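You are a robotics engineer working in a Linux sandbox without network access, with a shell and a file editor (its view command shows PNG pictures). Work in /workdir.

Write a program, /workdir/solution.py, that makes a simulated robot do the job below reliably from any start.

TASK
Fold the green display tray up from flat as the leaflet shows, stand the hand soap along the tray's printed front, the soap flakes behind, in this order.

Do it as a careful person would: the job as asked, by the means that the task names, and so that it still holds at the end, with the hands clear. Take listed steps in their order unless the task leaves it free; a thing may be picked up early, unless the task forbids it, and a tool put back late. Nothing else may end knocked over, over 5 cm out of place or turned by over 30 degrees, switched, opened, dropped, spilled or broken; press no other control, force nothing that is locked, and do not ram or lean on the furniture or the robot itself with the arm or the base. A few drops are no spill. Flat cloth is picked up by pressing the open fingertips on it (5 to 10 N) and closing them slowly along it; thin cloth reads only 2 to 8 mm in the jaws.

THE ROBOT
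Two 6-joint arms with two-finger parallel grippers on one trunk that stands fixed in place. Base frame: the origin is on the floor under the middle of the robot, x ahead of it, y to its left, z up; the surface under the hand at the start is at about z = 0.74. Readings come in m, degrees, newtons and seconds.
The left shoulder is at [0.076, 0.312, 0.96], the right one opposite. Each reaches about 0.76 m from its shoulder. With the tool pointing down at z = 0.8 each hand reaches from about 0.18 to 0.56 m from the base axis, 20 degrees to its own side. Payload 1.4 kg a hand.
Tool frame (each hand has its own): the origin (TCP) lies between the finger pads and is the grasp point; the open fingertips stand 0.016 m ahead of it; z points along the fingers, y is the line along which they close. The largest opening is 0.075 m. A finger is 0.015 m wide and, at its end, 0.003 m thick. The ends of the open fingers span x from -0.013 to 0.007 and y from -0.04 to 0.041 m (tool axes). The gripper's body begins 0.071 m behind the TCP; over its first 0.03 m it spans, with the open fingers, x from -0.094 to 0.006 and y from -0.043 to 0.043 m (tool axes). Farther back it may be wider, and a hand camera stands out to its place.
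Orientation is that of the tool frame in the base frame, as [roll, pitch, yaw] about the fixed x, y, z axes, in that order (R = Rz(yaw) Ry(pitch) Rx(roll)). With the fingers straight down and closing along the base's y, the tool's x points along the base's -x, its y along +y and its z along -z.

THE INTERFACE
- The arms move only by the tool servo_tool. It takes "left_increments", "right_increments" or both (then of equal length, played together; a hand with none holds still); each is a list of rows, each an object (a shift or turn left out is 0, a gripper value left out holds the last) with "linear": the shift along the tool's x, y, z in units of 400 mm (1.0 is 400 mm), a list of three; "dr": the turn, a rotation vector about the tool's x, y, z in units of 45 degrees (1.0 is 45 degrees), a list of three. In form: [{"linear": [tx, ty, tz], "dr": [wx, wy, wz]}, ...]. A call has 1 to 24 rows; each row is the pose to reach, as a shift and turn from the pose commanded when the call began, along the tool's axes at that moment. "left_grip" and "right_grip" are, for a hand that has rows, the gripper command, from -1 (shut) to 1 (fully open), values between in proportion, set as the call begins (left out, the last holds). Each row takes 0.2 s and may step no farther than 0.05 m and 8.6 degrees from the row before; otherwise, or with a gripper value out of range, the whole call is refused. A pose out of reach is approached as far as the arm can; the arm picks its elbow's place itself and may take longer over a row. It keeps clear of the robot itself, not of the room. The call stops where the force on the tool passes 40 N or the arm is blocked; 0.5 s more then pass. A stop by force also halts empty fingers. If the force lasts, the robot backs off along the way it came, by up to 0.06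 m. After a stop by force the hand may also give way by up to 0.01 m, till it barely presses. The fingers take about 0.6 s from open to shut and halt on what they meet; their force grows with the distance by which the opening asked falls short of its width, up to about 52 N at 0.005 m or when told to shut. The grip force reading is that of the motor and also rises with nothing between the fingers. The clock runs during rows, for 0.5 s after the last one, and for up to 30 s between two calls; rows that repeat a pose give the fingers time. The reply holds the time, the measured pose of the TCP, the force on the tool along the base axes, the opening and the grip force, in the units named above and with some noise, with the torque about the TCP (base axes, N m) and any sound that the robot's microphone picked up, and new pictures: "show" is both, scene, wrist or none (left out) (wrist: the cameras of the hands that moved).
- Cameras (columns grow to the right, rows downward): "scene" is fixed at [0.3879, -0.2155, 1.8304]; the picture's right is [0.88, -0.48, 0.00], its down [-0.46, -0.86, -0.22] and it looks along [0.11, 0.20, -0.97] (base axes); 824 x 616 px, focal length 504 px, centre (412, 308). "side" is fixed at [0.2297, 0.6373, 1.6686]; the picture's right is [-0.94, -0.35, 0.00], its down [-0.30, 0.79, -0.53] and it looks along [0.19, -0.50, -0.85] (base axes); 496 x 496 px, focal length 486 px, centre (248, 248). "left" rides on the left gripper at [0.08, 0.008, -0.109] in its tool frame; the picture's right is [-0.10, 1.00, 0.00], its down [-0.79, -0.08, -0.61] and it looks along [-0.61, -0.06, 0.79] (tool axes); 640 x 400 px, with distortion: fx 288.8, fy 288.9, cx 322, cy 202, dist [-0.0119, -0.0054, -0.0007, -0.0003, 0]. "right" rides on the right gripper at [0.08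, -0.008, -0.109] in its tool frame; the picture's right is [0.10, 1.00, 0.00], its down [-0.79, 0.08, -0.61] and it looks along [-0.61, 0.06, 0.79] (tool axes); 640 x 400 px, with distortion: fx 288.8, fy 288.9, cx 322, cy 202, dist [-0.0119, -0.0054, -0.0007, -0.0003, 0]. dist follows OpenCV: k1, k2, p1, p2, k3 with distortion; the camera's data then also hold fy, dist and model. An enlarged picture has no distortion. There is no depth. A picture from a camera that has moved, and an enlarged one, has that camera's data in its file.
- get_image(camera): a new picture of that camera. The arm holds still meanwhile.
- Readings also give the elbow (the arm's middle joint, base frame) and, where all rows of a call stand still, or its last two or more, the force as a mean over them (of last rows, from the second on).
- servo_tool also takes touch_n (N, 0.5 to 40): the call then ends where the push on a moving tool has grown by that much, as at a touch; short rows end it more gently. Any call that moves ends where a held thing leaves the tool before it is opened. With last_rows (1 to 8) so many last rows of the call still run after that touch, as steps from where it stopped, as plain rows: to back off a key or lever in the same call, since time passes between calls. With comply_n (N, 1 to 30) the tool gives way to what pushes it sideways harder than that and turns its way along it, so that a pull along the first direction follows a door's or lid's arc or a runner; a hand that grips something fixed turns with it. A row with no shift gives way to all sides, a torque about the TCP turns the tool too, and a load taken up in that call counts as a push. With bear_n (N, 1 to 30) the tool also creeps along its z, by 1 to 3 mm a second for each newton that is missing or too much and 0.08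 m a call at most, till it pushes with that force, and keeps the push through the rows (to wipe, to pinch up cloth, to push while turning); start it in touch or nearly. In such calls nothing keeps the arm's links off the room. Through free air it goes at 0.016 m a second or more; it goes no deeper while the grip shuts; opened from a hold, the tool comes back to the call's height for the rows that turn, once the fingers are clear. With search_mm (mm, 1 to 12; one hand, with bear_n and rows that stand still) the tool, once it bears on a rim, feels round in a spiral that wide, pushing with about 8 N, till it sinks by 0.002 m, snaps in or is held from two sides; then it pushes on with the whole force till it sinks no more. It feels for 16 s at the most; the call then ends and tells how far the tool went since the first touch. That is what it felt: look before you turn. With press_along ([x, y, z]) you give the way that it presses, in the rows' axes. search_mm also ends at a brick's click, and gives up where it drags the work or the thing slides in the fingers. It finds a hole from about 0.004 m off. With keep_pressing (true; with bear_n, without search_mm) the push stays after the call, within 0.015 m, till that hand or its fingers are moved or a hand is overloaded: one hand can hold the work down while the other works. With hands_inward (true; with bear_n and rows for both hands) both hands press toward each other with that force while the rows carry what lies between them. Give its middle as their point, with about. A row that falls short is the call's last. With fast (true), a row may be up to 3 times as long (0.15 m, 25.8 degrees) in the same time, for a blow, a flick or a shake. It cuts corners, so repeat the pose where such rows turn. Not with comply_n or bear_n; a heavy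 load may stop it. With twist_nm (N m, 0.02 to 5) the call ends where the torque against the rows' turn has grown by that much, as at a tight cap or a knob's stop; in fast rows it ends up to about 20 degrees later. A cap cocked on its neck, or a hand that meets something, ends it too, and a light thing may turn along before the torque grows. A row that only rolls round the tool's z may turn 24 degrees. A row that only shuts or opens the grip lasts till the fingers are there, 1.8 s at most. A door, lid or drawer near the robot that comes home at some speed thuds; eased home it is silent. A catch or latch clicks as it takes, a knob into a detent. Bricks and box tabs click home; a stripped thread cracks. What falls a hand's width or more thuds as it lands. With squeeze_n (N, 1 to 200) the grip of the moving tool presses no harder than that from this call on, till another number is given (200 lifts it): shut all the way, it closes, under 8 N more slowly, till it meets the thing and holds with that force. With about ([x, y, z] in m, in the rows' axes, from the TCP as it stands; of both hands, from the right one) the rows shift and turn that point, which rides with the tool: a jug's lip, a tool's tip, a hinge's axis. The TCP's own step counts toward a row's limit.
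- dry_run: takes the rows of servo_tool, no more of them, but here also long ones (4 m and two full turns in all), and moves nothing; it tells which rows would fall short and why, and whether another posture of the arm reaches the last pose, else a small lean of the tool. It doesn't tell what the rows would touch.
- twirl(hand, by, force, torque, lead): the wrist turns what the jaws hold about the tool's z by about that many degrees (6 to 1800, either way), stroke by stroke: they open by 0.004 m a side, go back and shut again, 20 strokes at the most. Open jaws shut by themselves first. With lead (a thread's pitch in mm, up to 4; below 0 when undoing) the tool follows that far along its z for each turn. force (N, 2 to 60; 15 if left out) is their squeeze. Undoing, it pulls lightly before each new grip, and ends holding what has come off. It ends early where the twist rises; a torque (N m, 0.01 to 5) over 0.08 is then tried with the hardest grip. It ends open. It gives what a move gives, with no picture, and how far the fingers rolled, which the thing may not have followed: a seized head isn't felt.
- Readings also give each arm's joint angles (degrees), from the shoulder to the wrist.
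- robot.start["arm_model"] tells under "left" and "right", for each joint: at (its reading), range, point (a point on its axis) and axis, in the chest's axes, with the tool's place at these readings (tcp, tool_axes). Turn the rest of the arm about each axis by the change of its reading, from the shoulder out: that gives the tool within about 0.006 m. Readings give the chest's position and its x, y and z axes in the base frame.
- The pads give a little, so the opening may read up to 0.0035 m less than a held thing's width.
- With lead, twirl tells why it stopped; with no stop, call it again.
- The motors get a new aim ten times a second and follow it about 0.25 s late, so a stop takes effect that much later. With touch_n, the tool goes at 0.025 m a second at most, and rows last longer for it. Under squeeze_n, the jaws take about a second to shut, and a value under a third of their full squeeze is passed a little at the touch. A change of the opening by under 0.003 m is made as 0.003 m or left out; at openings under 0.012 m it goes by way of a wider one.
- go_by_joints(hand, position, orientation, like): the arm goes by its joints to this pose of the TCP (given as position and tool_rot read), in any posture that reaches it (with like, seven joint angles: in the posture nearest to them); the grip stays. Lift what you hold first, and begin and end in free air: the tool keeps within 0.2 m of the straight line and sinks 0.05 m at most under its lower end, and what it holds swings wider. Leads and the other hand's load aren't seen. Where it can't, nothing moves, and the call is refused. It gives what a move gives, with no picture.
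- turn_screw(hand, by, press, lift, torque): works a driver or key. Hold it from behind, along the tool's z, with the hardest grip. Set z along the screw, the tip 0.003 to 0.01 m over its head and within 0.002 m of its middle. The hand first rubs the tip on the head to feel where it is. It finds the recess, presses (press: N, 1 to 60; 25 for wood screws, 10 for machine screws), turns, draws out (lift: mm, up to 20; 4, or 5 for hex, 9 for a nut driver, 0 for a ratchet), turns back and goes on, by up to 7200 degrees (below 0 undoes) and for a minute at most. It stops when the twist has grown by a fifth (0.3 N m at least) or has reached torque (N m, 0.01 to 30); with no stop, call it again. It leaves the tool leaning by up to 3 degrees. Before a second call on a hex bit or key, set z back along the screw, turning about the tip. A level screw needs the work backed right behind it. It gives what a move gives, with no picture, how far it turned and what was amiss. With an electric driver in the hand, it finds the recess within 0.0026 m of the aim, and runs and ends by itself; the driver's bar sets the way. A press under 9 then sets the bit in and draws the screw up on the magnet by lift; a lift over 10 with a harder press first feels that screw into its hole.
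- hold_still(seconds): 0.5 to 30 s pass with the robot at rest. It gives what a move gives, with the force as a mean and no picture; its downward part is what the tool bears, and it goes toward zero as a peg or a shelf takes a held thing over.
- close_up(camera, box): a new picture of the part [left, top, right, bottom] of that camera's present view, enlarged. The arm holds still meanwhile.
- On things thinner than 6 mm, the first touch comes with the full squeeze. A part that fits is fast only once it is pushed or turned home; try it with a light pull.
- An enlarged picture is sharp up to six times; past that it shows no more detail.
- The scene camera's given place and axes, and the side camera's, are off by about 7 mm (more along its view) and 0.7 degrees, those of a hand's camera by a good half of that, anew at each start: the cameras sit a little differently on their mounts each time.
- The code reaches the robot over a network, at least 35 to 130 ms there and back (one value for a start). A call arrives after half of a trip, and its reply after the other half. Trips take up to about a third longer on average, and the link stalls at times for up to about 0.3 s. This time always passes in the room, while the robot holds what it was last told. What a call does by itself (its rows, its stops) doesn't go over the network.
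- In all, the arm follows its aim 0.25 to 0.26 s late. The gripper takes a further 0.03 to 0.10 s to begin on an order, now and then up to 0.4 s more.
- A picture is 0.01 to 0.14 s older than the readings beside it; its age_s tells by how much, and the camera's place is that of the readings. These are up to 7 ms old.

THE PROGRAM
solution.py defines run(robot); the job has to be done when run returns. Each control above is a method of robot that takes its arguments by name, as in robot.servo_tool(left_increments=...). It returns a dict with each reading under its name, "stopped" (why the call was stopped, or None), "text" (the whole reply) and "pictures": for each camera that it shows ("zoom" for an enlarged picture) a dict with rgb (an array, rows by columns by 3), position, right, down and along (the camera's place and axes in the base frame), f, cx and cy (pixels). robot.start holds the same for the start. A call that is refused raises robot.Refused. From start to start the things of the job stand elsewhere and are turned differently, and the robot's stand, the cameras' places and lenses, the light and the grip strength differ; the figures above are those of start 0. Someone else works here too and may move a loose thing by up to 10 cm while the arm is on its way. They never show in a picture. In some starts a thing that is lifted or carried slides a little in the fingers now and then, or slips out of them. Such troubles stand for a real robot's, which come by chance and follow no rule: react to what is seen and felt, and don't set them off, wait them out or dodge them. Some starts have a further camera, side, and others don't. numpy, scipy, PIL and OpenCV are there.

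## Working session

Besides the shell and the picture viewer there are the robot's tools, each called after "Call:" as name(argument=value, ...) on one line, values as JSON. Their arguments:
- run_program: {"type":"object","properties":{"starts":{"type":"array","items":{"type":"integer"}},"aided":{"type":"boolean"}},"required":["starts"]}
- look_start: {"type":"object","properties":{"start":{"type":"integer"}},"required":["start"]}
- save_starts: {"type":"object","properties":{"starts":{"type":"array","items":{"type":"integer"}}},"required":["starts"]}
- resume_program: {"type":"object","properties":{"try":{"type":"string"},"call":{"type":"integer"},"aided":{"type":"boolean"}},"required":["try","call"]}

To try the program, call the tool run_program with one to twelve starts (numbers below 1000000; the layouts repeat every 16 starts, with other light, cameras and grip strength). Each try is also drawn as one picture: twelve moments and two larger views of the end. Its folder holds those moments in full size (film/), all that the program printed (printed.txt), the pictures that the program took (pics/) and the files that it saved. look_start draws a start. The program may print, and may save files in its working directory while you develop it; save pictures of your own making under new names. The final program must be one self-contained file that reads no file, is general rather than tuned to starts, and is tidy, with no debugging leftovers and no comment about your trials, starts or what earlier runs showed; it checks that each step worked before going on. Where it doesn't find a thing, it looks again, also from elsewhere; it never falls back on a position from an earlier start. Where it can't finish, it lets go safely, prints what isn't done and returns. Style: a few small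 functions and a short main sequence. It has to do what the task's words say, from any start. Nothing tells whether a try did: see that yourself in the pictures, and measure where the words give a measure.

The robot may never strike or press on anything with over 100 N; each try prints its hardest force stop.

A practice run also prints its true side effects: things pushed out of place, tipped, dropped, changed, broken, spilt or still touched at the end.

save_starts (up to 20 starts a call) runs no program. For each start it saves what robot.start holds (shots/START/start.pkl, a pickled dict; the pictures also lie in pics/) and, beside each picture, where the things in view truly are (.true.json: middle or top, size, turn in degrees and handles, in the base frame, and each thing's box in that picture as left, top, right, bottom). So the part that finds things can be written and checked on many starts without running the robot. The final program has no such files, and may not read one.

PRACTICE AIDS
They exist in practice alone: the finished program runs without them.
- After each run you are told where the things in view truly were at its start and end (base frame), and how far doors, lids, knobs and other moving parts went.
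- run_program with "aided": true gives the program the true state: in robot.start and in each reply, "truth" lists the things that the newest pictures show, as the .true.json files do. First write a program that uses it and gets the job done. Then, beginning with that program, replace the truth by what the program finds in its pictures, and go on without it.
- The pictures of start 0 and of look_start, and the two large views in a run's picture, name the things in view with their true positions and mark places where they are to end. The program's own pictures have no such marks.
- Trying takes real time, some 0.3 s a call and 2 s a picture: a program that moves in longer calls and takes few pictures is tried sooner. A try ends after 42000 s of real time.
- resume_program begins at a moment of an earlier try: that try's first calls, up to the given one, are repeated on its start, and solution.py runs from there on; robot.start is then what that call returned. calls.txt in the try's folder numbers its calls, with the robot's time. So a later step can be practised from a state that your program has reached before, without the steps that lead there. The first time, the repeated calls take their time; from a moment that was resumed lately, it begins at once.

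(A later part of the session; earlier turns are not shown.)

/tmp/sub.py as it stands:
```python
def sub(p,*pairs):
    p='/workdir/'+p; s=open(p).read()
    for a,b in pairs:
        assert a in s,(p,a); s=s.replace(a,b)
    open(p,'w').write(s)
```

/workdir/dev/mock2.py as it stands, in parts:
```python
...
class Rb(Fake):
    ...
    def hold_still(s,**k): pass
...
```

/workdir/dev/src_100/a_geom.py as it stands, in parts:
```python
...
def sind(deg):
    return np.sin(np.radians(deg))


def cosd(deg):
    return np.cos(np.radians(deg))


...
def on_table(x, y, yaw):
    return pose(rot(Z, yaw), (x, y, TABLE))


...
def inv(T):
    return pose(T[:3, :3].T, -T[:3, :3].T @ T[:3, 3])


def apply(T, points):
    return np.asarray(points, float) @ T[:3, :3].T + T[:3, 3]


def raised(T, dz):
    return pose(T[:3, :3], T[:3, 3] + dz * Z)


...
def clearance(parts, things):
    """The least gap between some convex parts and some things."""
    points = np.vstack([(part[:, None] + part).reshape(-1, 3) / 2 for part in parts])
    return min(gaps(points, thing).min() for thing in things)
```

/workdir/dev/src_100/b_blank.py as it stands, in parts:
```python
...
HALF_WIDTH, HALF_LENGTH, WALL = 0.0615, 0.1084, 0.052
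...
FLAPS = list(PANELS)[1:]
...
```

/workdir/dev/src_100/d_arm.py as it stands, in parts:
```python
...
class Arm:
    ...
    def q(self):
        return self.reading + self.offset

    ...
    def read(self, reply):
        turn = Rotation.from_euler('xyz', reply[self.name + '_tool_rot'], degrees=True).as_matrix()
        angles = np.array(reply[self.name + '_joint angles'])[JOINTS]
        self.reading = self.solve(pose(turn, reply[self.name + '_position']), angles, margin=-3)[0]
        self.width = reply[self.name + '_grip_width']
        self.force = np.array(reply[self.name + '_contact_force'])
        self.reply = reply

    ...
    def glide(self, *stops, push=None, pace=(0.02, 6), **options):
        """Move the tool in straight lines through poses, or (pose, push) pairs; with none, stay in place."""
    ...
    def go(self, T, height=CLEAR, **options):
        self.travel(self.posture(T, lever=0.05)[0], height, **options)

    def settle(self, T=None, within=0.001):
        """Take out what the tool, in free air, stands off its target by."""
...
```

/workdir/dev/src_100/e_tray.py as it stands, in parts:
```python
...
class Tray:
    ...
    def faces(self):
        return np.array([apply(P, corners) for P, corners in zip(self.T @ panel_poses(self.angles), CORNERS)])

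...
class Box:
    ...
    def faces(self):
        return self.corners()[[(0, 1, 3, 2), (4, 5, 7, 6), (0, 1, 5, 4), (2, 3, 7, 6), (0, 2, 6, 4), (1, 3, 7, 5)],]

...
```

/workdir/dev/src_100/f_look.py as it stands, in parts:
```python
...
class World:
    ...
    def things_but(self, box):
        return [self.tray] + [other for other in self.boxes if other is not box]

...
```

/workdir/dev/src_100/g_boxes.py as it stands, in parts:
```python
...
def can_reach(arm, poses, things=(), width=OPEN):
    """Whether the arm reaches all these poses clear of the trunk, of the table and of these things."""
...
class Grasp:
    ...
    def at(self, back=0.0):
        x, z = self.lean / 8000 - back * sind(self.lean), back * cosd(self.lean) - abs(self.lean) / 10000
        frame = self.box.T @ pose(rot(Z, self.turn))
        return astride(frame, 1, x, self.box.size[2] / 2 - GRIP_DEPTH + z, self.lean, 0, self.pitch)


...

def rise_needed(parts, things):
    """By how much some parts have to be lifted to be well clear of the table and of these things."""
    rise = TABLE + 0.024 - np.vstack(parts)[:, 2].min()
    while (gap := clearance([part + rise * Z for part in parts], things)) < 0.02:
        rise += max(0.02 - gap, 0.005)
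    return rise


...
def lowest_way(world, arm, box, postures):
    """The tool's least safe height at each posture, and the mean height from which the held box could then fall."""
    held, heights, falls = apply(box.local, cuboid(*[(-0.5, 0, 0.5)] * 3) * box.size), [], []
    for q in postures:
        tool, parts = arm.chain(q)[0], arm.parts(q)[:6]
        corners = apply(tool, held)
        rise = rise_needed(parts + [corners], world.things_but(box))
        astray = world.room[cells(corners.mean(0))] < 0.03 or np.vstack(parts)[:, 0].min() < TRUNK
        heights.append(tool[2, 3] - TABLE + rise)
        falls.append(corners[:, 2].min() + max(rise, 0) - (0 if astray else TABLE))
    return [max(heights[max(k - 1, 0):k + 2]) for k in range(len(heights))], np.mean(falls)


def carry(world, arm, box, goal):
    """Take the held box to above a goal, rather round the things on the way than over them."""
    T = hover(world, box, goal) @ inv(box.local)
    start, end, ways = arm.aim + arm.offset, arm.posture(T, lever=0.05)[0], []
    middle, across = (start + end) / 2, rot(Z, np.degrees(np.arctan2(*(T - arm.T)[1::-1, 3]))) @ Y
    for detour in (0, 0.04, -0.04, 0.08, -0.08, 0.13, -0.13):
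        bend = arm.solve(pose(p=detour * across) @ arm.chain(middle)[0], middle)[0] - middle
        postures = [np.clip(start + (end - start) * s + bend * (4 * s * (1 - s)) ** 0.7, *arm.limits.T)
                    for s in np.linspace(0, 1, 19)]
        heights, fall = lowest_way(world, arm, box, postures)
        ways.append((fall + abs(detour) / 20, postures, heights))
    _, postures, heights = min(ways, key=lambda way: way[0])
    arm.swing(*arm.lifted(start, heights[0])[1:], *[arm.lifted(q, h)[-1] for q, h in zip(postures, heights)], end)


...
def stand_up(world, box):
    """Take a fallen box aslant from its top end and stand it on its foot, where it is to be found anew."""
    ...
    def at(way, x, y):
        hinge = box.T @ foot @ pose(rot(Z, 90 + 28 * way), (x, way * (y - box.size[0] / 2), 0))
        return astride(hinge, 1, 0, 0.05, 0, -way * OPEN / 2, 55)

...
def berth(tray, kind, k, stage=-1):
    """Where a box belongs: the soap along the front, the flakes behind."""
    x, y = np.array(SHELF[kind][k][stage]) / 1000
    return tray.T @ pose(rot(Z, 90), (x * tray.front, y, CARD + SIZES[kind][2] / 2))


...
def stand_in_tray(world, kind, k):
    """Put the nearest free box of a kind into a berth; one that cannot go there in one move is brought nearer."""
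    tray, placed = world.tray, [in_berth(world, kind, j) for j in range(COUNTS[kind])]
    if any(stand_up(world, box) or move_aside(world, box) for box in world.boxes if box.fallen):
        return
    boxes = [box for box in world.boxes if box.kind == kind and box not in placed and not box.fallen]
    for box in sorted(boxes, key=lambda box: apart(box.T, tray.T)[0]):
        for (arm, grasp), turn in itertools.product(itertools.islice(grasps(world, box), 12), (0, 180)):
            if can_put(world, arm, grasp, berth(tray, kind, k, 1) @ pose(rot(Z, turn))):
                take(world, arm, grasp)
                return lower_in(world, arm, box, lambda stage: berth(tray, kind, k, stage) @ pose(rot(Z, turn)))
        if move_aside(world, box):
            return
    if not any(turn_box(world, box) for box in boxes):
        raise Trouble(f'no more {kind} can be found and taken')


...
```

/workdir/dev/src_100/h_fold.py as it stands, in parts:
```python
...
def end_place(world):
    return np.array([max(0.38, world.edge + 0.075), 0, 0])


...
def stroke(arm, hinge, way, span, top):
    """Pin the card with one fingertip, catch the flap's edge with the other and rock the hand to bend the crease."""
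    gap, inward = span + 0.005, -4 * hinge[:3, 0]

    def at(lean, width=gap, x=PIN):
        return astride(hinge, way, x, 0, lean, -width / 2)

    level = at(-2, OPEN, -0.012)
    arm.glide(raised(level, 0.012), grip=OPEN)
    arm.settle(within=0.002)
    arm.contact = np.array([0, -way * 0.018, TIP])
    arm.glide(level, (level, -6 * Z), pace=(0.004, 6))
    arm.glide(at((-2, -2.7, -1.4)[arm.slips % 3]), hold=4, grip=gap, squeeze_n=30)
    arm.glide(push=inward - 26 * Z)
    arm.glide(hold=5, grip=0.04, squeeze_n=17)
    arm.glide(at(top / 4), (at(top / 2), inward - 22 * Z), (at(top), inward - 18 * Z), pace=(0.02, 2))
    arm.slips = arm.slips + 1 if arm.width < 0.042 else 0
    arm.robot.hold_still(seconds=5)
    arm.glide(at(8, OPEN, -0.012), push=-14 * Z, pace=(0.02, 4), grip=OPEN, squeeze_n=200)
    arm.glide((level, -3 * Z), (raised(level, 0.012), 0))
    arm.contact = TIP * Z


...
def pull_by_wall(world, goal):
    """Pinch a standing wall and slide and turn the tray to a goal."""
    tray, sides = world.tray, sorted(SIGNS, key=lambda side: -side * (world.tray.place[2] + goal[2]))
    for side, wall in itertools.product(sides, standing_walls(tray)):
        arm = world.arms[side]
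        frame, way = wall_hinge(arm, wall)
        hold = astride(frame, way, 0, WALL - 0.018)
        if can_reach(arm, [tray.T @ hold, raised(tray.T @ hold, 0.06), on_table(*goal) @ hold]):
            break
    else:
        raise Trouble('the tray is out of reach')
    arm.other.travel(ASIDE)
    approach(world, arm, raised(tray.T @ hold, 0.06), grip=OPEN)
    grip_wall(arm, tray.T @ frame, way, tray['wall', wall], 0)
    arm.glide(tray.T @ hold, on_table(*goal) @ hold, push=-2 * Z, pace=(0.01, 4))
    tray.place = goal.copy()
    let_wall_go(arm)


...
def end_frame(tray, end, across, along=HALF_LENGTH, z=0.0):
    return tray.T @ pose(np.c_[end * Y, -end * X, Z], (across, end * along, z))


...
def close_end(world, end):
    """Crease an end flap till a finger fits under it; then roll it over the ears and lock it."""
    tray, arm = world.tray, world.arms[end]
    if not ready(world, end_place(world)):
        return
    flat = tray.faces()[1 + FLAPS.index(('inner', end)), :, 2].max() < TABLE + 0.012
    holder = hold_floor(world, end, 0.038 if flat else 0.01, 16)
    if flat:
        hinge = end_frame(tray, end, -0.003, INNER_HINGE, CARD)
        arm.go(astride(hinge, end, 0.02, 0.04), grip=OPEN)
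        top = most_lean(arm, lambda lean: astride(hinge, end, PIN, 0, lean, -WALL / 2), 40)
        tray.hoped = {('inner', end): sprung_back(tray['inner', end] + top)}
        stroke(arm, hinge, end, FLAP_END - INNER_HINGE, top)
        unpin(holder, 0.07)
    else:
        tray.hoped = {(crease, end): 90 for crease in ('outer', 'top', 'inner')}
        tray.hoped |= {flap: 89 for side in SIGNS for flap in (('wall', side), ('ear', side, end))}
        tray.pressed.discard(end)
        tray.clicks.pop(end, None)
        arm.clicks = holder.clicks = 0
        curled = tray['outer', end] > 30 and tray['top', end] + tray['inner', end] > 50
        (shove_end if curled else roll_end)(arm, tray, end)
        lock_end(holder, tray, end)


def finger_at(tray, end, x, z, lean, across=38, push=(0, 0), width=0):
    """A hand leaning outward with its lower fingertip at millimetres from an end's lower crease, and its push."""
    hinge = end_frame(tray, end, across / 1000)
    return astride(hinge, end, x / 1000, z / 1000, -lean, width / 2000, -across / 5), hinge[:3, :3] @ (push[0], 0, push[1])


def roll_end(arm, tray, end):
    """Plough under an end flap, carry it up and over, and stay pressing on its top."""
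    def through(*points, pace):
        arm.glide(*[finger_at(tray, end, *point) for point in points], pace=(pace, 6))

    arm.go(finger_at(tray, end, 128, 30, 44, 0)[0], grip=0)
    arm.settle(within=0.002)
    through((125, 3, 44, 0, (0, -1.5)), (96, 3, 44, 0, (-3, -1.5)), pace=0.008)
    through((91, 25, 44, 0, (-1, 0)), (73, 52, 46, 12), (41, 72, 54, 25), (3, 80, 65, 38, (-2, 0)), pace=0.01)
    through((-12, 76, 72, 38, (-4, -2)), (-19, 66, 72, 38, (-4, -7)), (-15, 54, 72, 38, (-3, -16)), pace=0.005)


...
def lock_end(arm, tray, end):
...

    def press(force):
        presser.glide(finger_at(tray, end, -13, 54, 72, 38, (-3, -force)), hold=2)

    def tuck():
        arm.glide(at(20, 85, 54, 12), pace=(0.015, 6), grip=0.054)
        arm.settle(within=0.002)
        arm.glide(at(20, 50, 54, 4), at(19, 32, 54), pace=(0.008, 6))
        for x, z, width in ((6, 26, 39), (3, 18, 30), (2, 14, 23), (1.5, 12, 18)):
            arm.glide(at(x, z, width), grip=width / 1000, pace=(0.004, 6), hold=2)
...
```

```bash
cd /workdir && rm -rf runs/102* runs/103* runs/104* runs/105* && python3 - <<'E'
exec(open('dev/sub.py').read())
sub('src/g_boxes.py',
("""    while (gap := clearance([part + rise * Z for part in parts], things)) < 0.02:
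        rise += max(0.02 - gap, 0.005)
""","""    while (gap := clearance([part + rise * Z for part in parts], things)) < margin:
        rise += max(margin - gap, 0.005)
"""),
("def rise_needed(parts, things):","def rise_needed(parts, things, margin=0.02):"),
("""        rise = rise_needed(parts + [corners], world.things_but(box))
""","""        rise = rise_needed(parts + [corners], world.things_but(box), 0.03)
"""),
("""        heights, fall = lowest_way(world, arm, box, postures)
        ways.append((fall + abs(detour) / 20, postures, heights))
""","""        if min(q[2] for q in postures) > min(start[2], end[2], 55) - 1:     # a stretched arm sags
            heights, fall = lowest_way(world, arm, box, postures)
            ways.append((fall + abs(detour) / 20, postures, heights))
"""),
("""    if any(stand_up(world, box) or move_aside""","""    if berth(tray, kind, k)[0, 3] < world.edge + 0.015 or np.abs(tray.place - end_place(world))[:2].max() > 0.06:
        return pull_by_wall(world, end_place(world))
    if any(stand_up(world, box) or move_aside"""))
sub('src/h_fold.py',
("""    arm.robot.hold_still(seconds=5)
""","""    arm.robot.hold_still(seconds=5)
    arm.glide(at(0.65 * top), pace=(0.02, 4), hold=0)
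"""),
("""        if can_reach(arm, [tray.T @ hold, raised(tray.T @ hold, 0.06), on_table(*goal) @ hold]):
""","""        poses = [tray.T @ hold, raised(tray.T @ hold, 0.06)]
        if can_reach(arm, poses, world.boxes, 0.05) and can_reach(arm, [on_table(*goal) @ hold]):
"""),
("""PIN, 0, lean, -WALL / 2), 40)
        tray.hoped""","""PIN, 0, lean, -WALL / 2), 40 - max(tray['inner', end], 0))
        tray.hoped"""),
("""    arm.go(finger_at(tray, end, 128, 30, 44, 0)[0], grip=0)
    arm.settle(within=0.002)
    through((125, 3, 44, 0, (0, -1.5)), (96, 3, 44, 0, (-3, -1.5)), pace=0.008)
    through((91, 25, 44, 0, (-1, 0)), (73, 52, 46, 12), (41, 72, 54, 25), (3, 80, 65, 38, (-2, 0)), pace=0.01)
""","""    edge = 1000 * apply(inv(end_frame(tray, end, 0)), tray.faces()[1 + FLAPS.index(('inner', end)), 2:4]).mean(0)
    radius = np.clip(edge[0] - 0.42 * edge[2] - 4, 62, 96)      # the finger's back then just meets the flap's edge
    arc = [(r * cosd(turn), r * sind(turn), lean, across)
           for turn, share, lean, across in ((15, 0.9, 44, 0), (35, 0.6, 46, 12), (60, 0.2, 54, 25))
           for r in [80 + (radius - 80) * share]]
    arm.go(finger_at(tray, end, 128, 30, 44, 0)[0], grip=0)
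    arm.settle(within=0.002)
    through((125, 3, 44, 0, (0, -1.5)), (radius, 3, 44, 0, (-3, -1.5)), pace=0.008)
    through(*arc, (3, 80, 65, 38, (-2, 0)), pace=0.01)
"""),
("""        press(force)
        arm.glide(grip=0.017, hold=1)
        if arm.clicks + presser.clicks:
            break
    press(22)
    tray.clicks[end] = arm.clicks + presser.clicks
""","""        press(force)
        tray.clicks[end] = arm.clicks + presser.clicks
        arm.glide(grip=0.017, hold=1)
        if arm.clicks + presser.clicks:
            break
    press(22)
    tray.clicks[end] = arm.clicks + presser.clicks
"""))
E
./mk.sh "RESUME='101_start84/pre404'" "UNTIL='step is press_home'"; timeout 500 python3 dev/mock6.py 0 5 2>&1 | tail -20 | cut -c1-200
```

```text
0 front -1 OK 13s fR(90,0,0) [h29/29 c32 r85] sL(90,0,0) [h23/23 c89 r125] sL(90,0,0) [h49/115 c33 r54] fR(-90,30,0) [h24/24 c36 r115] sL(90,45,0) [h26/28 c112 r70] sL(90,15,0) [h88/89 c23 r54] sL(90,
5 front -1 OK 13s fR(90,0,0) [h24/24 c88 r99] sL(90,30,0) [h36/36 c30 r114] sL(0,45,0) [h38/38 c31 r116] sL(90,15,0) [h88/89 c23 r54] sL(90,15,8) [h59/115 c22 r54] sL(90,0,0) [h59/114 c22 r54] fR(90,3
carries 18 high early 0.22 mean h 0.045 least gaps [0.022 0.022 0.022 0.022 0.023 0.023] least room [0.055 0.055 0.055 0.055]
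```

Call:
resume_program(try="101_start84", call=404, aided=true)

```text
start 84: the program ran to its end; ended at 1201 s after 83 calls; force stops 0; side effects: none; picture: runs/106_start84/film.png
truly, at the start (base frame, m): green display tray middle [0.468, 0.003, 0.741], turned -97.0 degrees; hand soap box middle [0.301, 0.236, 0.78], turned 67.0 degrees; hand soap box middle [0.482, 0.288, 0.78], turned 35.0 degrees; hand soap box middle [0.284, 0.132, 0.78], turned 69.0 degrees; soap flakes box middle [0.365, -0.47, 0.802], turned -25.0 degrees; soap flakes box middle [0.481, -0.441, 0.802], turned -108.0 degrees; green display tray left front ear middle [0.399, 0.145, 0.741], turned to 0.0 degrees (shut 90.0, open 0.0); green display tray front wall middle [0.38, 0.014, 0.741], turned to 0.0 degrees (shut 90.0, open 0.0); green display tray left outer wall middle [0.485, 0.137, 0.741], turned to 0.0 degrees (shut 90.0, open 0.0); green display tray left wall top middle [0.489, 0.166, 0.741], turned to 0.0 degrees (shut 90.0, open 0.0); green display tray left inner wall middle [0.493, 0.195, 0.741], turned to 0.0 degrees (shut 90.0, open 0.0); green display tray right front ear middle [0.365, -0.117, 0.741], turned to 0.0 degrees (shut 90.0, open 0.0); green display tray left back ear middle [0.571, 0.122, 0.741], turned to 0.0 degrees (shut 90.0, open 0.0); green display tray back wall middle [0.555, -0.009, 0.741], turned to 0.0 degrees (shut 90.0, open 0.0); green display tray right outer wall middle [0.45, -0.131, 0.741], turned to 0.0 degrees (shut 90.0, open 0.0); green display tray right wall top middle [0.446, -0.161, 0.741], turned to 0.0 degrees (shut 90.0, open 0.0)
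truly, at the end (base frame, m): green display tray middle [0.389, -0.009, 0.741], turned -89.0 degrees; hand soap box middle [0.446, 0.506, 0.78], turned 30.0 degrees; hand soap box middle [0.384, 0.581, 0.78], turned 43.0 degrees; hand soap box middle [0.311, 0.512, 0.78], turned 41.0 degrees; soap flakes box middle [0.362, -0.546, 0.802], turned -39.0 degrees; soap flakes box middle [0.495, -0.53, 0.802], turned 154.0 degrees; green display tray left wall top middle [0.387, 0.096, 0.794], turned to 93.5 degrees (shut 90.0, open 0.0); green display tray left outer wall middle [0.387, 0.099, 0.768], turned to 89.5 degrees (shut 90.0, open 0.0); green display tray left front ear middle [0.351, 0.095, 0.768], turned to 89.5 degrees (shut 90.0, open 0.0); green display tray left inner wall middle [0.387, 0.092, 0.768], turned to 85.7 degrees (shut 90.0, open 0.0); green display tray right front ear middle [0.356, -0.116, 0.768], turned to 87.5 degrees (shut 90.0, open 0.0); green display tray left back ear middle [0.422, 0.096, 0.768], turned to 89.5 degrees (shut 90.0, open 0.0); green display tray right inner wall middle [0.394, -0.204, 0.742], turned to -0.0 degrees (shut 90.0, open 0.0); green display tray right wall top middle [0.393, -0.174, 0.742], turned to 0.0 degrees (shut 90.0, open 0.0); green display tray right back ear middle [0.427, -0.115, 0.768], turned to 87.8 degrees (shut 90.0, open 0.0); green display tray right outer wall middle [0.392, -0.144, 0.742], turned to 0.1 degrees (shut 90.0, open 0.0)
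truly, parts that move: green display tray left front ear turns from 90 (shut) to 0 (open) degrees: 0 at the start, 0 to 89.6 on the way, 89.5 at the end; green display tray front wall turns from 90 (shut) to 0 (open) degrees: 0 at the start, 0 to 87.7 on the way, 87.5 at the end; green display tray left outer wall turns from 90 (shut) to 0 (open) degrees: 0 at the start, -0.1 to 89.9 on the way, 89.5 at the end; green display tray left wall top turns from 90 (shut) to 0 (open) degrees: 0 at the start, -0.3 to 94.7 on the way, 93.5 at the end; green display tray left inner wall turns from 90 (shut) to 0 (open) degrees: 0 at the start, -0.1 to 107.9 on the way, 85.7 at the end; green display tray right front ear turns from 90 (shut) to 0 (open) degrees: 0 at the start, 0 to 87.8 on the way, 87.5 at the end; green display tray left back ear turns from 90 (shut) to 0 (open) degrees: 0 at the start, 0 to 95 on the way, 89.5 at the end; green display tray back wall turns from 90 (shut) to 0 (open) degrees: 0 at the start, 0 to 87.7 on the way, 87.7 at the end
Not done: cut off by the development cap
```

```bash
cd /workdir; cut -c1-170 runs/106_start84/log.txt; python3 dev/calls.py 106_start84 424 470 "tray,left inner,left outer,left wall top,back wall,front wall" | cut -c1-150
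```

```text
[404] 10s 0.386,-0.000,-1 err -2,13,1.9 W+83/83 W-83/82 E++88/87 E-+85/86 E+-90/88 E--88/88
== roll the left end over
  pk 415 r 0.94 tip 2,-1,0 T 1,2,0
[431] 86s 0.386,0.001,-1 err -2,14,2.0 W+80/81 W-83/82 E++88/87 E-+85/86 I+18/17 E+-90/88 E--88/88
== roll the left end over
  pk 443 r 0.96 tip 2,0,0 T 0,1,0
STOP stopped in row 3 (right hand): the held thing left the tool; the commanded pose is now the measured one
  pinch [1. 2. 6.] 0.0179
STOP stopped in row 1 (right hand): the held thing left the tool; the commanded pose is now the measured one
  lock 16 9.8 2
[481] 193s 0.386,0.004,2 err -3,13,1.4 W+88/88 W-88/88 E++89/90 E-+88/90 O+93/90 T+90/94 I+90/86 E+-89/88 E--88/88
== press the left end home
Not done: cut off by the development cap
424 l  r7 1067s 392,172,753 w57 F4,4,25   t:388,-13,741/-93 liw:-0 lwt:0 low:-0 fw:82 bw:83
425 l ze_n=17.00grip=0.07 r6 1074s 393,172,753 w57 F0,6,26  
426 l  r22 1079s 388,157,762 w43 F-4,10,18   liw:38 lwt:3 bw:81
427 h liw:40 lwt:2
428 l  r4 1086s 390,164,762 w42 F5,0,14   liw:30 lwt:-0
429 l ze_n=200.00grip=1.00 r6 1088s 393,183,762 w74 F5,0,11   liw:18 low:0
430 l  r5 1090s 399,177,775 w75 F-1,0,-4   liw:17
431 r  r9 1092s 367,-58,832 w0 F0,-1,-4  
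432 r ze_n=200.00grip=1.00 r24 1097s 348,-234,987 w75 F6,2,3  
433 r ze_n=200.00grip=1.00 r1 1098s 348,-234,987 w75 F5,2,2  
434 l ze_n=200.00grip=1.00 r24 1103s 355,213,991 w75 F5,-1,2  
435 l ze_n=200.00grip=1.00 r1 1104s 355,213,991 w75 F5,-1,2  
436 left
437 right
438 scene
439 l  r24 1111s 303,501,985 w75 F-4,-5,-4  
440 l  r17 1115s 159,614,980 w75 F-2,-7,-3  
441 r grip=-1.00 r24 1121s 363,-35,845 w0 F0,0,2  
442 r grip=-1.00 r1 1122s 367,-33,845 w0 F1,0,3  
443 right
444 r  r5 1124s 365,-32,773 w0 F0,-1,3  
445 r  r8 1126s 365,-33,754 w0 F0,-3,21  
446 l grip=-1.00 r24 1132s 398,237,787 w0 F0,0,2  
447 l  r1 1132s 406,239,790 w0 F-5,-3,2  
448 l  r1 1133s 402,238,790 w0 F2,-2,1  
449 l  r9 1135s 398,206,759 w0 F4,7,-4   liw:19 lwt:0 low:-0
450 l  r16 1139s 435,114,842 w0 F-8,-2,2   liw:31 lwt:8 low:75
451 l  r11 1142s 431,93,804 w0 F-1,0,17   lwt:71 liw:39 low:86
452 r  r9 1144s 367,-29,830 w0 F0,-1,-3   t:388,-13,742/-93 lwt:74 liw:37
453 r grip=0.44 r8 1146s 360,45,839 w54 F-3,-5,1   lwt:75 liw:35
454 l  r3 1148s 431,93,805 w0 F2,1,10   lwt:76 liw:34 bw:82
455 r grip=0.44 r4 1149s 365,83,828 w54 F-3,-7,0  
456 r  r8 1151s 366,78,789 w55 F-4,-9,2   liw:53 lwt:74 low:87
457 r grip=0.04 r5 1153s 369,77,789 w40 F2,5,0   liw:59 lwt:75
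458 r grip=-0.20 r5 1155s 369,81,784 w29 F1,1,1  stopped in row 3 (right hand): the held  t:389,-13,741/-92 liw:75 lwt:74 low:88
459 l  r4 1156s 431,92,806 w0 F4,0,7   t:389,-13,742/-92 liw:74 lwt:75
460 r grip=-0.20 r5 1158s 369,81,779 w29 F-4,-7,5   liw:77 lwt:76 fw:83 bw:83
461 r grip=-0.39 r4 1159s 367,84,771 w23 F-4,-8,3   t:390,-13,742/-91 liw:88 low:89 lwt:77
462 r grip=-0.52 r3 1160s 367,85,771 w18 F-4,-9,3   liw:92 lwt:78
463 l  r3 1162s 431,92,806 w0 F-3,-3,8  
464 r grip=-0.67 r5 1163s 366,87,766 w12 F-3,-7,2   t:391,-14,742/-91 low:90 liw:108 lwt:70
465 l  r5 1165s 431,92,803 w0 F0,-3,18   t:391,-13,742/-91
466 r grip=-0.55 r2 1166s 365,87,766 w17 F-4,-8,2   liw:107
467 r grip=-0.70 r5 1167s 365,88,766 w12 F-3,-6,2   lwt:71
468 l  r3 1168s 431,92,803 w0 F1,-2,17  
469 r grip=-0.55 r2 1170s 366,87,766 w16 F-4,-8,2   lwt:70
470 r grip=-0.72 r5 1171s 366,88,766 w11 F-3,-5,2   lwt:71
```

```bash
cd /workdir && ls && wc -l src/* && cat mk.sh && du -sh runs && ls runs | tail -30
```

```text
dev
keep
mk.sh
pics
runs
shots
solution.py
src
start0
v
  100 src/a_geom.py
   74 src/b_blank.py
  203 src/c_vision.py
  243 src/d_arm.py
  119 src/e_tray.py
  348 src/f_look.py
  292 src/g_boxes.py
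  377 src/h_fold.py
   93 src/i_main.py
 1849 total
#!/bin/bash
cd /workdir; cat src/*.py dev/dbg.py > solution.py; for l in "$@"; do if [ -f "$l" ]; then cat "$l"; else echo "$l"; fi >> solution.py; done; python3 -c "exec(open('solution.py').read())"
1.1G	runs
097_start54
101_start80
101_start81
101_start83
101_start84
101_start85
101_start87
101_start89
101_start90
101_start92
101_start93
101_start94
101_start95
106_start84
```

```bash
cd /workdir && cat src/a_geom.py src/b_blank.py src/c_vision.py
```

```text
"""Fold the display tray from its flat blank and stand the soap and the soap flakes in it."""
import contextlib
import copy
import itertools

import cv2
import numpy as np
from scipy.spatial.transform import Rotation

X, Y, Z = np.eye(3)
TABLE = 0.74
SIGNS = (1, -1)


class Trouble(Exception):
    """A step that cannot be carried out."""


# ---------------------------------------------------------------- geometry

def sind(deg):
    return np.sin(np.radians(deg))


def cosd(deg):
    return np.cos(np.radians(deg))


def wrap(deg, period=360):
    return (deg + period / 2) % period - period / 2


def unit(v):
    return np.asarray(v, float) / np.linalg.norm(v)


def rot(axis, deg):
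    return cv2.Rodrigues(np.asarray(axis, float) * np.radians(deg))[0]


def rotvec(R):
    return Rotation.from_matrix(R).as_rotvec()


def pose(R=np.eye(3), p=(0, 0, 0)):
    T = np.eye(4)
    T[:3, :3], T[:3, 3] = R, p
    return T


def on_table(x, y, yaw):
    return pose(rot(Z, yaw), (x, y, TABLE))


def yaw_of(T):
    return np.degrees(np.arctan2(T[1, 0], T[0, 0]))


def inv(T):
    return pose(T[:3, :3].T, -T[:3, :3].T @ T[:3, 3])


def apply(T, points):
    return np.asarray(points, float) @ T[:3, :3].T + T[:3, 3]


def raised(T, dz):
    return pose(T[:3, :3], T[:3, 3] + dz * Z)


def nudged(T, x):
    """A pose shifted by x[:3] and turned in place by x[3:] degrees."""
    return pose(rot(x[3:], 1) @ T[:3, :3], T[:3, 3] + x[:3])


def blend(A, B, s):
    turn = cv2.Rodrigues(rotvec(A[:3, :3].T @ B[:3, :3]) * s)[0]
    return pose(A[:3, :3] @ turn, A[:3, 3] + (B[:3, 3] - A[:3, 3]) * s)


def apart(A, B):
    """Distance in metres and in degrees between two poses."""
    return np.array([np.linalg.norm(A[:3, 3] - B[:3, 3]),
                     np.degrees(np.linalg.norm(rotvec(A[:3, :3].T @ B[:3, :3])))])


def cuboid(*spans):
    return np.array(list(itertools.product(*spans)), float)


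def gaps(points, thing):
    """How far these points lie outside the box round a thing."""
    corners, points = apply(inv(thing.T), thing.corners()), apply(inv(thing.T), points)
    return np.linalg.norm(points - np.clip(points, corners.min(0), corners.max(0)), axis=-1)


def clearance(parts, things):
    """The least gap between some convex parts and some things."""
    points = np.vstack([(part[:, None] + part).reshape(-1, 3) / 2 for part in parts])
    return min(gaps(points, thing).min() for thing in things)


# ---------------------------------------------------------------- the blank
# Tray frame: origin on the table under the floor's middle, x across the tray, y along it.
# A flap is named by its kind and by the signs of the sides that it lies on.

CARD = 0.003
HALF_WIDTH, HALF_LENGTH, WALL = 0.0615, 0.1084, 0.052
EAR_HINGE, TOP_HINGE, INNER_HINGE, FLAP_END = 0.105, 0.1613, 0.1681, 0.2184


def rectangle(x0, x1, y0, y1):
    return np.array([(x0, y0), (x1, y0), (x1, y1), (x0, y1)], float)


def blank_panels():
    """Each panel's parent, hinge point, hinge axis and outline, as they lie flat."""
    panels = {'floor': (None, None, None, rectangle(-HALF_WIDTH, HALF_WIDTH, -HALF_LENGTH, HALF_LENGTH))}
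    ear = np.array([(112, 105), (109.7, 136), (96.3, 161.5), (67, 161.5), (64, 158), (64, 105)]) / 1000
    inner = np.array([(-0.0587, INNER_HINGE), (0.0587, INNER_HINGE), (0.0558, FLAP_END), (-0.0558, FLAP_END)])
    for s in SIGNS:
        panels['wall', s] = ('floor', s * HALF_WIDTH * X, -s * Y,
                             rectangle(HALF_WIDTH, HALF_WIDTH + WALL, -0.1054, 0.1054) * (s, 1))
    for e in SIGNS:
        for s in SIGNS:
            panels['ear', s, e] = (('wall', s), e * EAR_HINGE * Y, e * X, ear * (s, e))
        panels['outer', e] = ('floor', e * HALF_LENGTH * Y, e * X,
                              rectangle(-0.0628, 0.0628, HALF_LENGTH, TOP_HINGE) * (1, e))
        panels['top', e] = (('outer', e), e * TOP_HINGE * Y, e * X,
                            rectangle(-0.0587, 0.0587, TOP_HINGE, INNER_HINGE) * (1, e))
        panels['inner', e] = (('top', e), e * INNER_HINGE * Y, e * X, inner * (1, e))
    return panels


PANELS = blank_panels()
FLAPS = list(PANELS)[1:]
SLOTS = [rectangle(0.0195, 0.045, 0.0992, 0.1037) * (s, e) for s in SIGNS for e in SIGNS]


def panel_poses(angles):
    """Where each panel's middle plane stands in the tray frame, given the angles of the flaps."""
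    poses = {'floor': pose(p=CARD / 2 * Z)}
    for name, angle in zip(FLAPS, angles):
        parent, point, axis, _ = PANELS[name]
        R = rot(axis, angle)
        poses[name] = poses[parent] @ pose(R, point - R @ point)
    return np.array(list(poses.values()))


def inside(outline, points):
    """Which of the plane points lie in a convex outline."""
    along = np.roll(outline, -1, 0) - outline
    d = points[:, None] - outline
    cross = along[:, 0] * d[..., 1] - along[:, 1] * d[..., 0]
    return (cross >= 0).all(1) | (cross <= 0).all(1)


def rim(outline, outward=1):
    """Rows of x, y and the outward direction, every 4 mm along an outline."""
    rows = []
    for a, b in zip(outline, np.roll(outline, -1, 0)):
        n = max(1, round(np.linalg.norm(b - a) / 0.004))
        out = unit([b[1] - a[1], a[0] - b[0]])
        out *= outward * np.sign(out @ (a - outline.mean(0)))
        rows += [np.r_[a + (b - a) * (k + 0.5) / n, out] for k in range(n)]
    return rows


OUTLINES = [panel[3] for panel in PANELS.values()]
CORNERS = np.array([np.pad(np.pad(outline, ((0, 6 - len(outline)), (0, 0)), 'edge'), ((0, 0), (0, 1)))
                    for outline in OUTLINES])
RIMS = [(k, row) for k, outline in enumerate(OUTLINES) for row in rim(outline)]
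RIMS += [(0, row) for slot in SLOTS for row in rim(slot, -1)]
RIM_PANEL, RIM = map(np.array, zip(*RIMS))


# ---------------------------------------------------------------- pictures

def camera_pose(data):
    U, _, Vt = np.linalg.svd(np.c_[data['right'], data['down'], data['along']])
    return pose(U @ Vt, data['position'])


def table_colour(pixels, tints):
    """The colour of the grey table among these pixels; `tints` gathers what their camera has shown it as."""
    pixels = pixels[pixels.max(1) > 60]
    tint = pixels / pixels.mean(1, keepdims=True)
    greyish = (np.abs(tint[:, 0] - tint[:, 2]) < 0.38) & (np.abs(tint[:, 1] - 1) < 0.1)
    if greyish.sum() > 100:
        tints.append(np.median(tint[greyish], 0))
    usual = np.median(tints or [np.ones(3)], 0)
    grey = pixels[np.abs(tint - usual).max(1) < 0.05]
    return np.median(grey, 0) if len(grey) > 100 else 128 * usual


class Picture:
    """A picture with its lens, its camera's pose and masks of the colours that matter."""

    def __init__(self, data, tints):
        given = camera_pose(data)
        self.stand, self.nudge = lambda: given, np.zeros(6)
        self.f = np.array([data['f'], data.get('fy', data['f'])])
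        self.centre = np.array([data['cx'], data['cy']]) - 0.5
        self.dist = np.array(data.get('dist', np.zeros(5)), float)
        rgb = np.asarray(data['rgb'], np.float32)
        few = rgb[::4, ::4].reshape(-1, 3)
        r, g, b = cv2.split(cv2.GaussianBlur(rgb / np.float32(table_colour(few, tints)), (0, 0), 0.7))
        self.light = (r + g + b) / 3
        green = (2 * g - r - b) / (r + g + b + 0.25)
        warm = (r - b) / (r + g + b + 0.25) + 0.025 * (self.light - 1)
        rough = cv2.morphologyEx(self.light, cv2.MORPH_GRADIENT, np.ones((3, 3))) > 0.1 * self.light
        self.levels = {'tray': 2 * g - r - b, 'soap': warm - 2 * np.maximum(green - 0.02, 0),
                       'flakes': -warm - np.maximum(green - 0.02, 0)}
        self.masks = {'tray': g - np.maximum(r, b) > 0.11 * (g + 0.06),
                      'soap': (warm > 0.025) & (green < 0.04) & (self.light > 0.3),
                      'flakes': (warm < np.where(self.light > 0.55, -0.028, -0.09)) & (green < 0.06),
                      'table': (np.hypot(warm, green) < 0.04) & (self.light > 0.5) & ~rough}
        self.blocked, self.dazzled = np.zeros(g.shape, np.float32), (few.min(1) > 240).mean() > 0.1
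        self.glare = rgb.max(2) > 250

    @property
    def T(self):
        return nudged(self.stand(), self.nudge)

    def project(self, points):
        """Pixels of points given in the camera's frame."""
        xy = points[..., :2] / np.maximum(points[..., 2:], 0.005)
        x, y = np.clip(xy[..., 0], -2, 2), np.clip(xy[..., 1], -2, 2)
        r2 = np.minimum(x * x + y * y, 2.5)
        k1, k2, p1, p2, k3 = self.dist
        tangential = np.stack([2 * p1 * x * y + p2 * (r2 + 2 * x * x), p1 * (r2 + 2 * y * y) + 2 * p2 * x * y], -1)
        return (xy * (1 + r2 * (k1 + r2 * (k2 + r2 * k3)))[..., None] + tangential) * self.f + self.centre

    def pixels(self, points):
        """Pixels of points given in the base frame."""
        return self.project(apply(inv(self.T), points))

    def rays(self, pixels):
        """Directions in the camera's frame that the pixels look along."""
        rays = np.c_[(pixels - self.centre) / self.f, np.ones(len(pixels))]
        for _ in range(3):
            rays[:, :2] -= (self.project(rays) - pixels) / self.f
        return rays

    def without(self, parts):
        """A copy in which whatever lies behind these convex parts counts as hidden."""
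        picture = copy.copy(self)
        picture.blocked = self.blocked.copy()
        for part in parts:
            part = apply(inv(self.T), part)
            if (part[:, 2] > 0.01).sum() > 2:
                hull = cv2.convexHull(self.project(part[part[:, 2] > 0.01]).astype(np.int32))
                cv2.fillConvexPoly(picture.blocked, hull, 1)
        return picture

    def washed_out(self, kind):
        """Where the picture is too bright to tell whether a pale box is there."""
        return self.glare & ~self.masks[kind] & (kind in SIZES)

    def shows(self, kind, points):
        """How much of a colour shows at these points: 0 to 1, or NaN where that cannot be seen."""
        pixels = self.pixels(points)
        shown = sample(self.masks[kind], pixels)
        return np.where(sample(self.blocked + self.washed_out(kind), pixels, 1.0) > 0.01, np.nan, shown)


def sample(image, pixels, border=0.0):
    grid = pixels.astype(np.float32).reshape(len(pixels), -1, 2)
    values = cv2.remap(image.astype(np.float32), grid[..., 0], grid[..., 1], cv2.INTER_LINEAR, borderValue=border)
    return values.reshape(pixels.shape[:-1])


def find_steps(picture, kind, pixels, normals, reach):
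    """How far along each normal a colour ends (NaN where it doesn't), and which of the pixels are in view."""
    offsets = np.arange(-reach - 3, reach + 3.1, 0.5)
    lines = pixels[:, None] + normals[:, None] * offsets[:, None]
    level, mask = sample(picture.levels[kind], lines), sample(picture.masks[kind], lines)
    hidden = sample(picture.blocked, lines, 1.0) > 0.01
    drop = level[:, 3:-9] + level[:, 4:-8] - level[:, 8:-4] - level[:, 9:-3]
    valid = (mask[:, :-12] > 0.9) & (np.minimum(mask[:, 10:-2], mask[:, 12:]) < 0.1)
    valid &= ~(hidden[:, :-12] | hidden[:, 6:-6] | hidden[:, 12:])
    washed = sample(picture.washed_out(kind), pixels - 3 * normals) > 0.5
    in_view, offsets = ~hidden[:, np.abs(offsets + 1) < 4].any(1) & (valid.any(1) | ~washed), offsets[6:-6]
    score = np.where(valid, drop, 0) * (1 - 0.5 * np.abs(offsets) / reach)
    near = np.clip(score.argmax(1), 2, len(offsets) - 3)[:, None] + np.arange(-2, 3)
    weight = np.maximum(np.take_along_axis(drop, near, 1), 1e-6) ** 2
    found = (weight * offsets[near]).sum(1) / weight.sum(1)
    return np.where((score.max(1) > 0) & in_view, found, np.nan), in_view


def match(picture, thing, reach):
    """A function that gives by how many pixels a thing's outline misses the edges found near it now."""
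    points, normals = thing.outline(picture)
    if not len(normals):
        return lambda: np.zeros(0), 0
    pixels = picture.pixels(points())
    found, in_view = find_steps(picture, thing.kind, pixels, normals, reach)
    seen = pixels + normals * found[:, None]
    return lambda: ((picture.pixels(points()) - seen) * normals).sum(1)[np.isfinite(found)], in_view.sum()


class Unknowns:
    """Arrays that a fit may change in place, each with the spread by which it may be off (0 where it is known)."""

    def __init__(self, *pairs):
        self.slots = [(array, k, spread) for array, spreads in pairs
                      for k, spread in enumerate(np.broadcast_to(spreads, len(array))) if spread]
        self.start = [array[k] for array, k, _ in self.slots]
        self.x = np.zeros(len(self.slots))

    def set(self, x):
        """Put each one x spreads from where it started."""
        for (array, k, spread), start, value in zip(self.slots, self.start, x):
            array[k] = start + spread * value


def fit(sightings, unknowns, reaches):
    """Fit the outlines of (picture, thing) pairs to the edges seen; tells what share of them then matches."""
    x = unknowns.x

    def errors(x):
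        unknowns.set(x)
        return np.concatenate([error() for error, _ in matches])

    for reach in reaches:
        matches = [match(picture, thing, reach) for picture, thing in sightings]
        for _ in range(3):
            r = errors(x)
            J = np.stack([errors(x + d) - r for d in np.eye(len(x)) * 1e-3], 1) * 1e3
            scale = max(0.8, reach / 3)
            w = 1 / (1 + (r / scale) ** 2) ** 2 / (1.5 + scale / 4) ** 2
            x -= np.linalg.solve(J.T @ (J * w[:, None]) + np.eye(len(x)), J.T @ (w * r) + x)
        unknowns.set(x)
    return (np.abs(errors(x)) < reaches[-1] / 2).sum() / max(sum(expected for _, expected in matches), 30)


def search(thing, pictures, unknowns):
    """Change the unknowns, in ever finer steps, so that a thing's faces cover its colour best."""
    votes = [(2 * picture.masks[thing.kind] - 1.0) * (1 - picture.blocked) * ~picture.washed_out(thing.kind)
             for picture in pictures]
    votes = [cv2.resize(vote, None, fx=0.25, fy=0.25, interpolation=cv2.INTER_AREA) for vote in votes]

    def cover(x):
        unknowns.set(x)
        faces, total = thing.faces(), -2 * x @ x
        for picture, vote in zip(pictures, votes):
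            canvas = np.zeros(vote.shape, np.uint8)
            for face in picture.pixels(faces):
                cv2.fillConvexPoly(canvas, (face * 4 - 6).astype(np.int32), 1, shift=4)
            total += vote[canvas > 0].sum()
        return total

    x = unknowns.x
    best = cover(x)
    for step in (1, 0.5, 0.25, 0.12, 0.06):
        while True:
            before = best
            for d in np.r_[np.eye(len(x)), -np.eye(len(x))] * step:
                score = cover(x + d)
                if score > best:
                    best, x[:] = score, x + d
            if best == before:
                break
    return cover(x)


def chain_outline(picture, corners, path, count):
    """Points and pixel normals along edges (pairs of indices into corners()) that run clockwise in the picture."""
    first, second = np.repeat(path, count, 0).T
    share = np.tile((np.arange(count) + 0.5) / count, len(path))[:, None]
    along = picture.pixels(corners()[second]) - picture.pixels(corners()[first])
    normals = along[:, ::-1] * (1, -1) / (np.linalg.norm(along, axis=1, keepdims=True) + 1e-9)

    def points():
        at = corners()
        return at[first] * (1 - share) + at[second] * share
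    return points, normals
```

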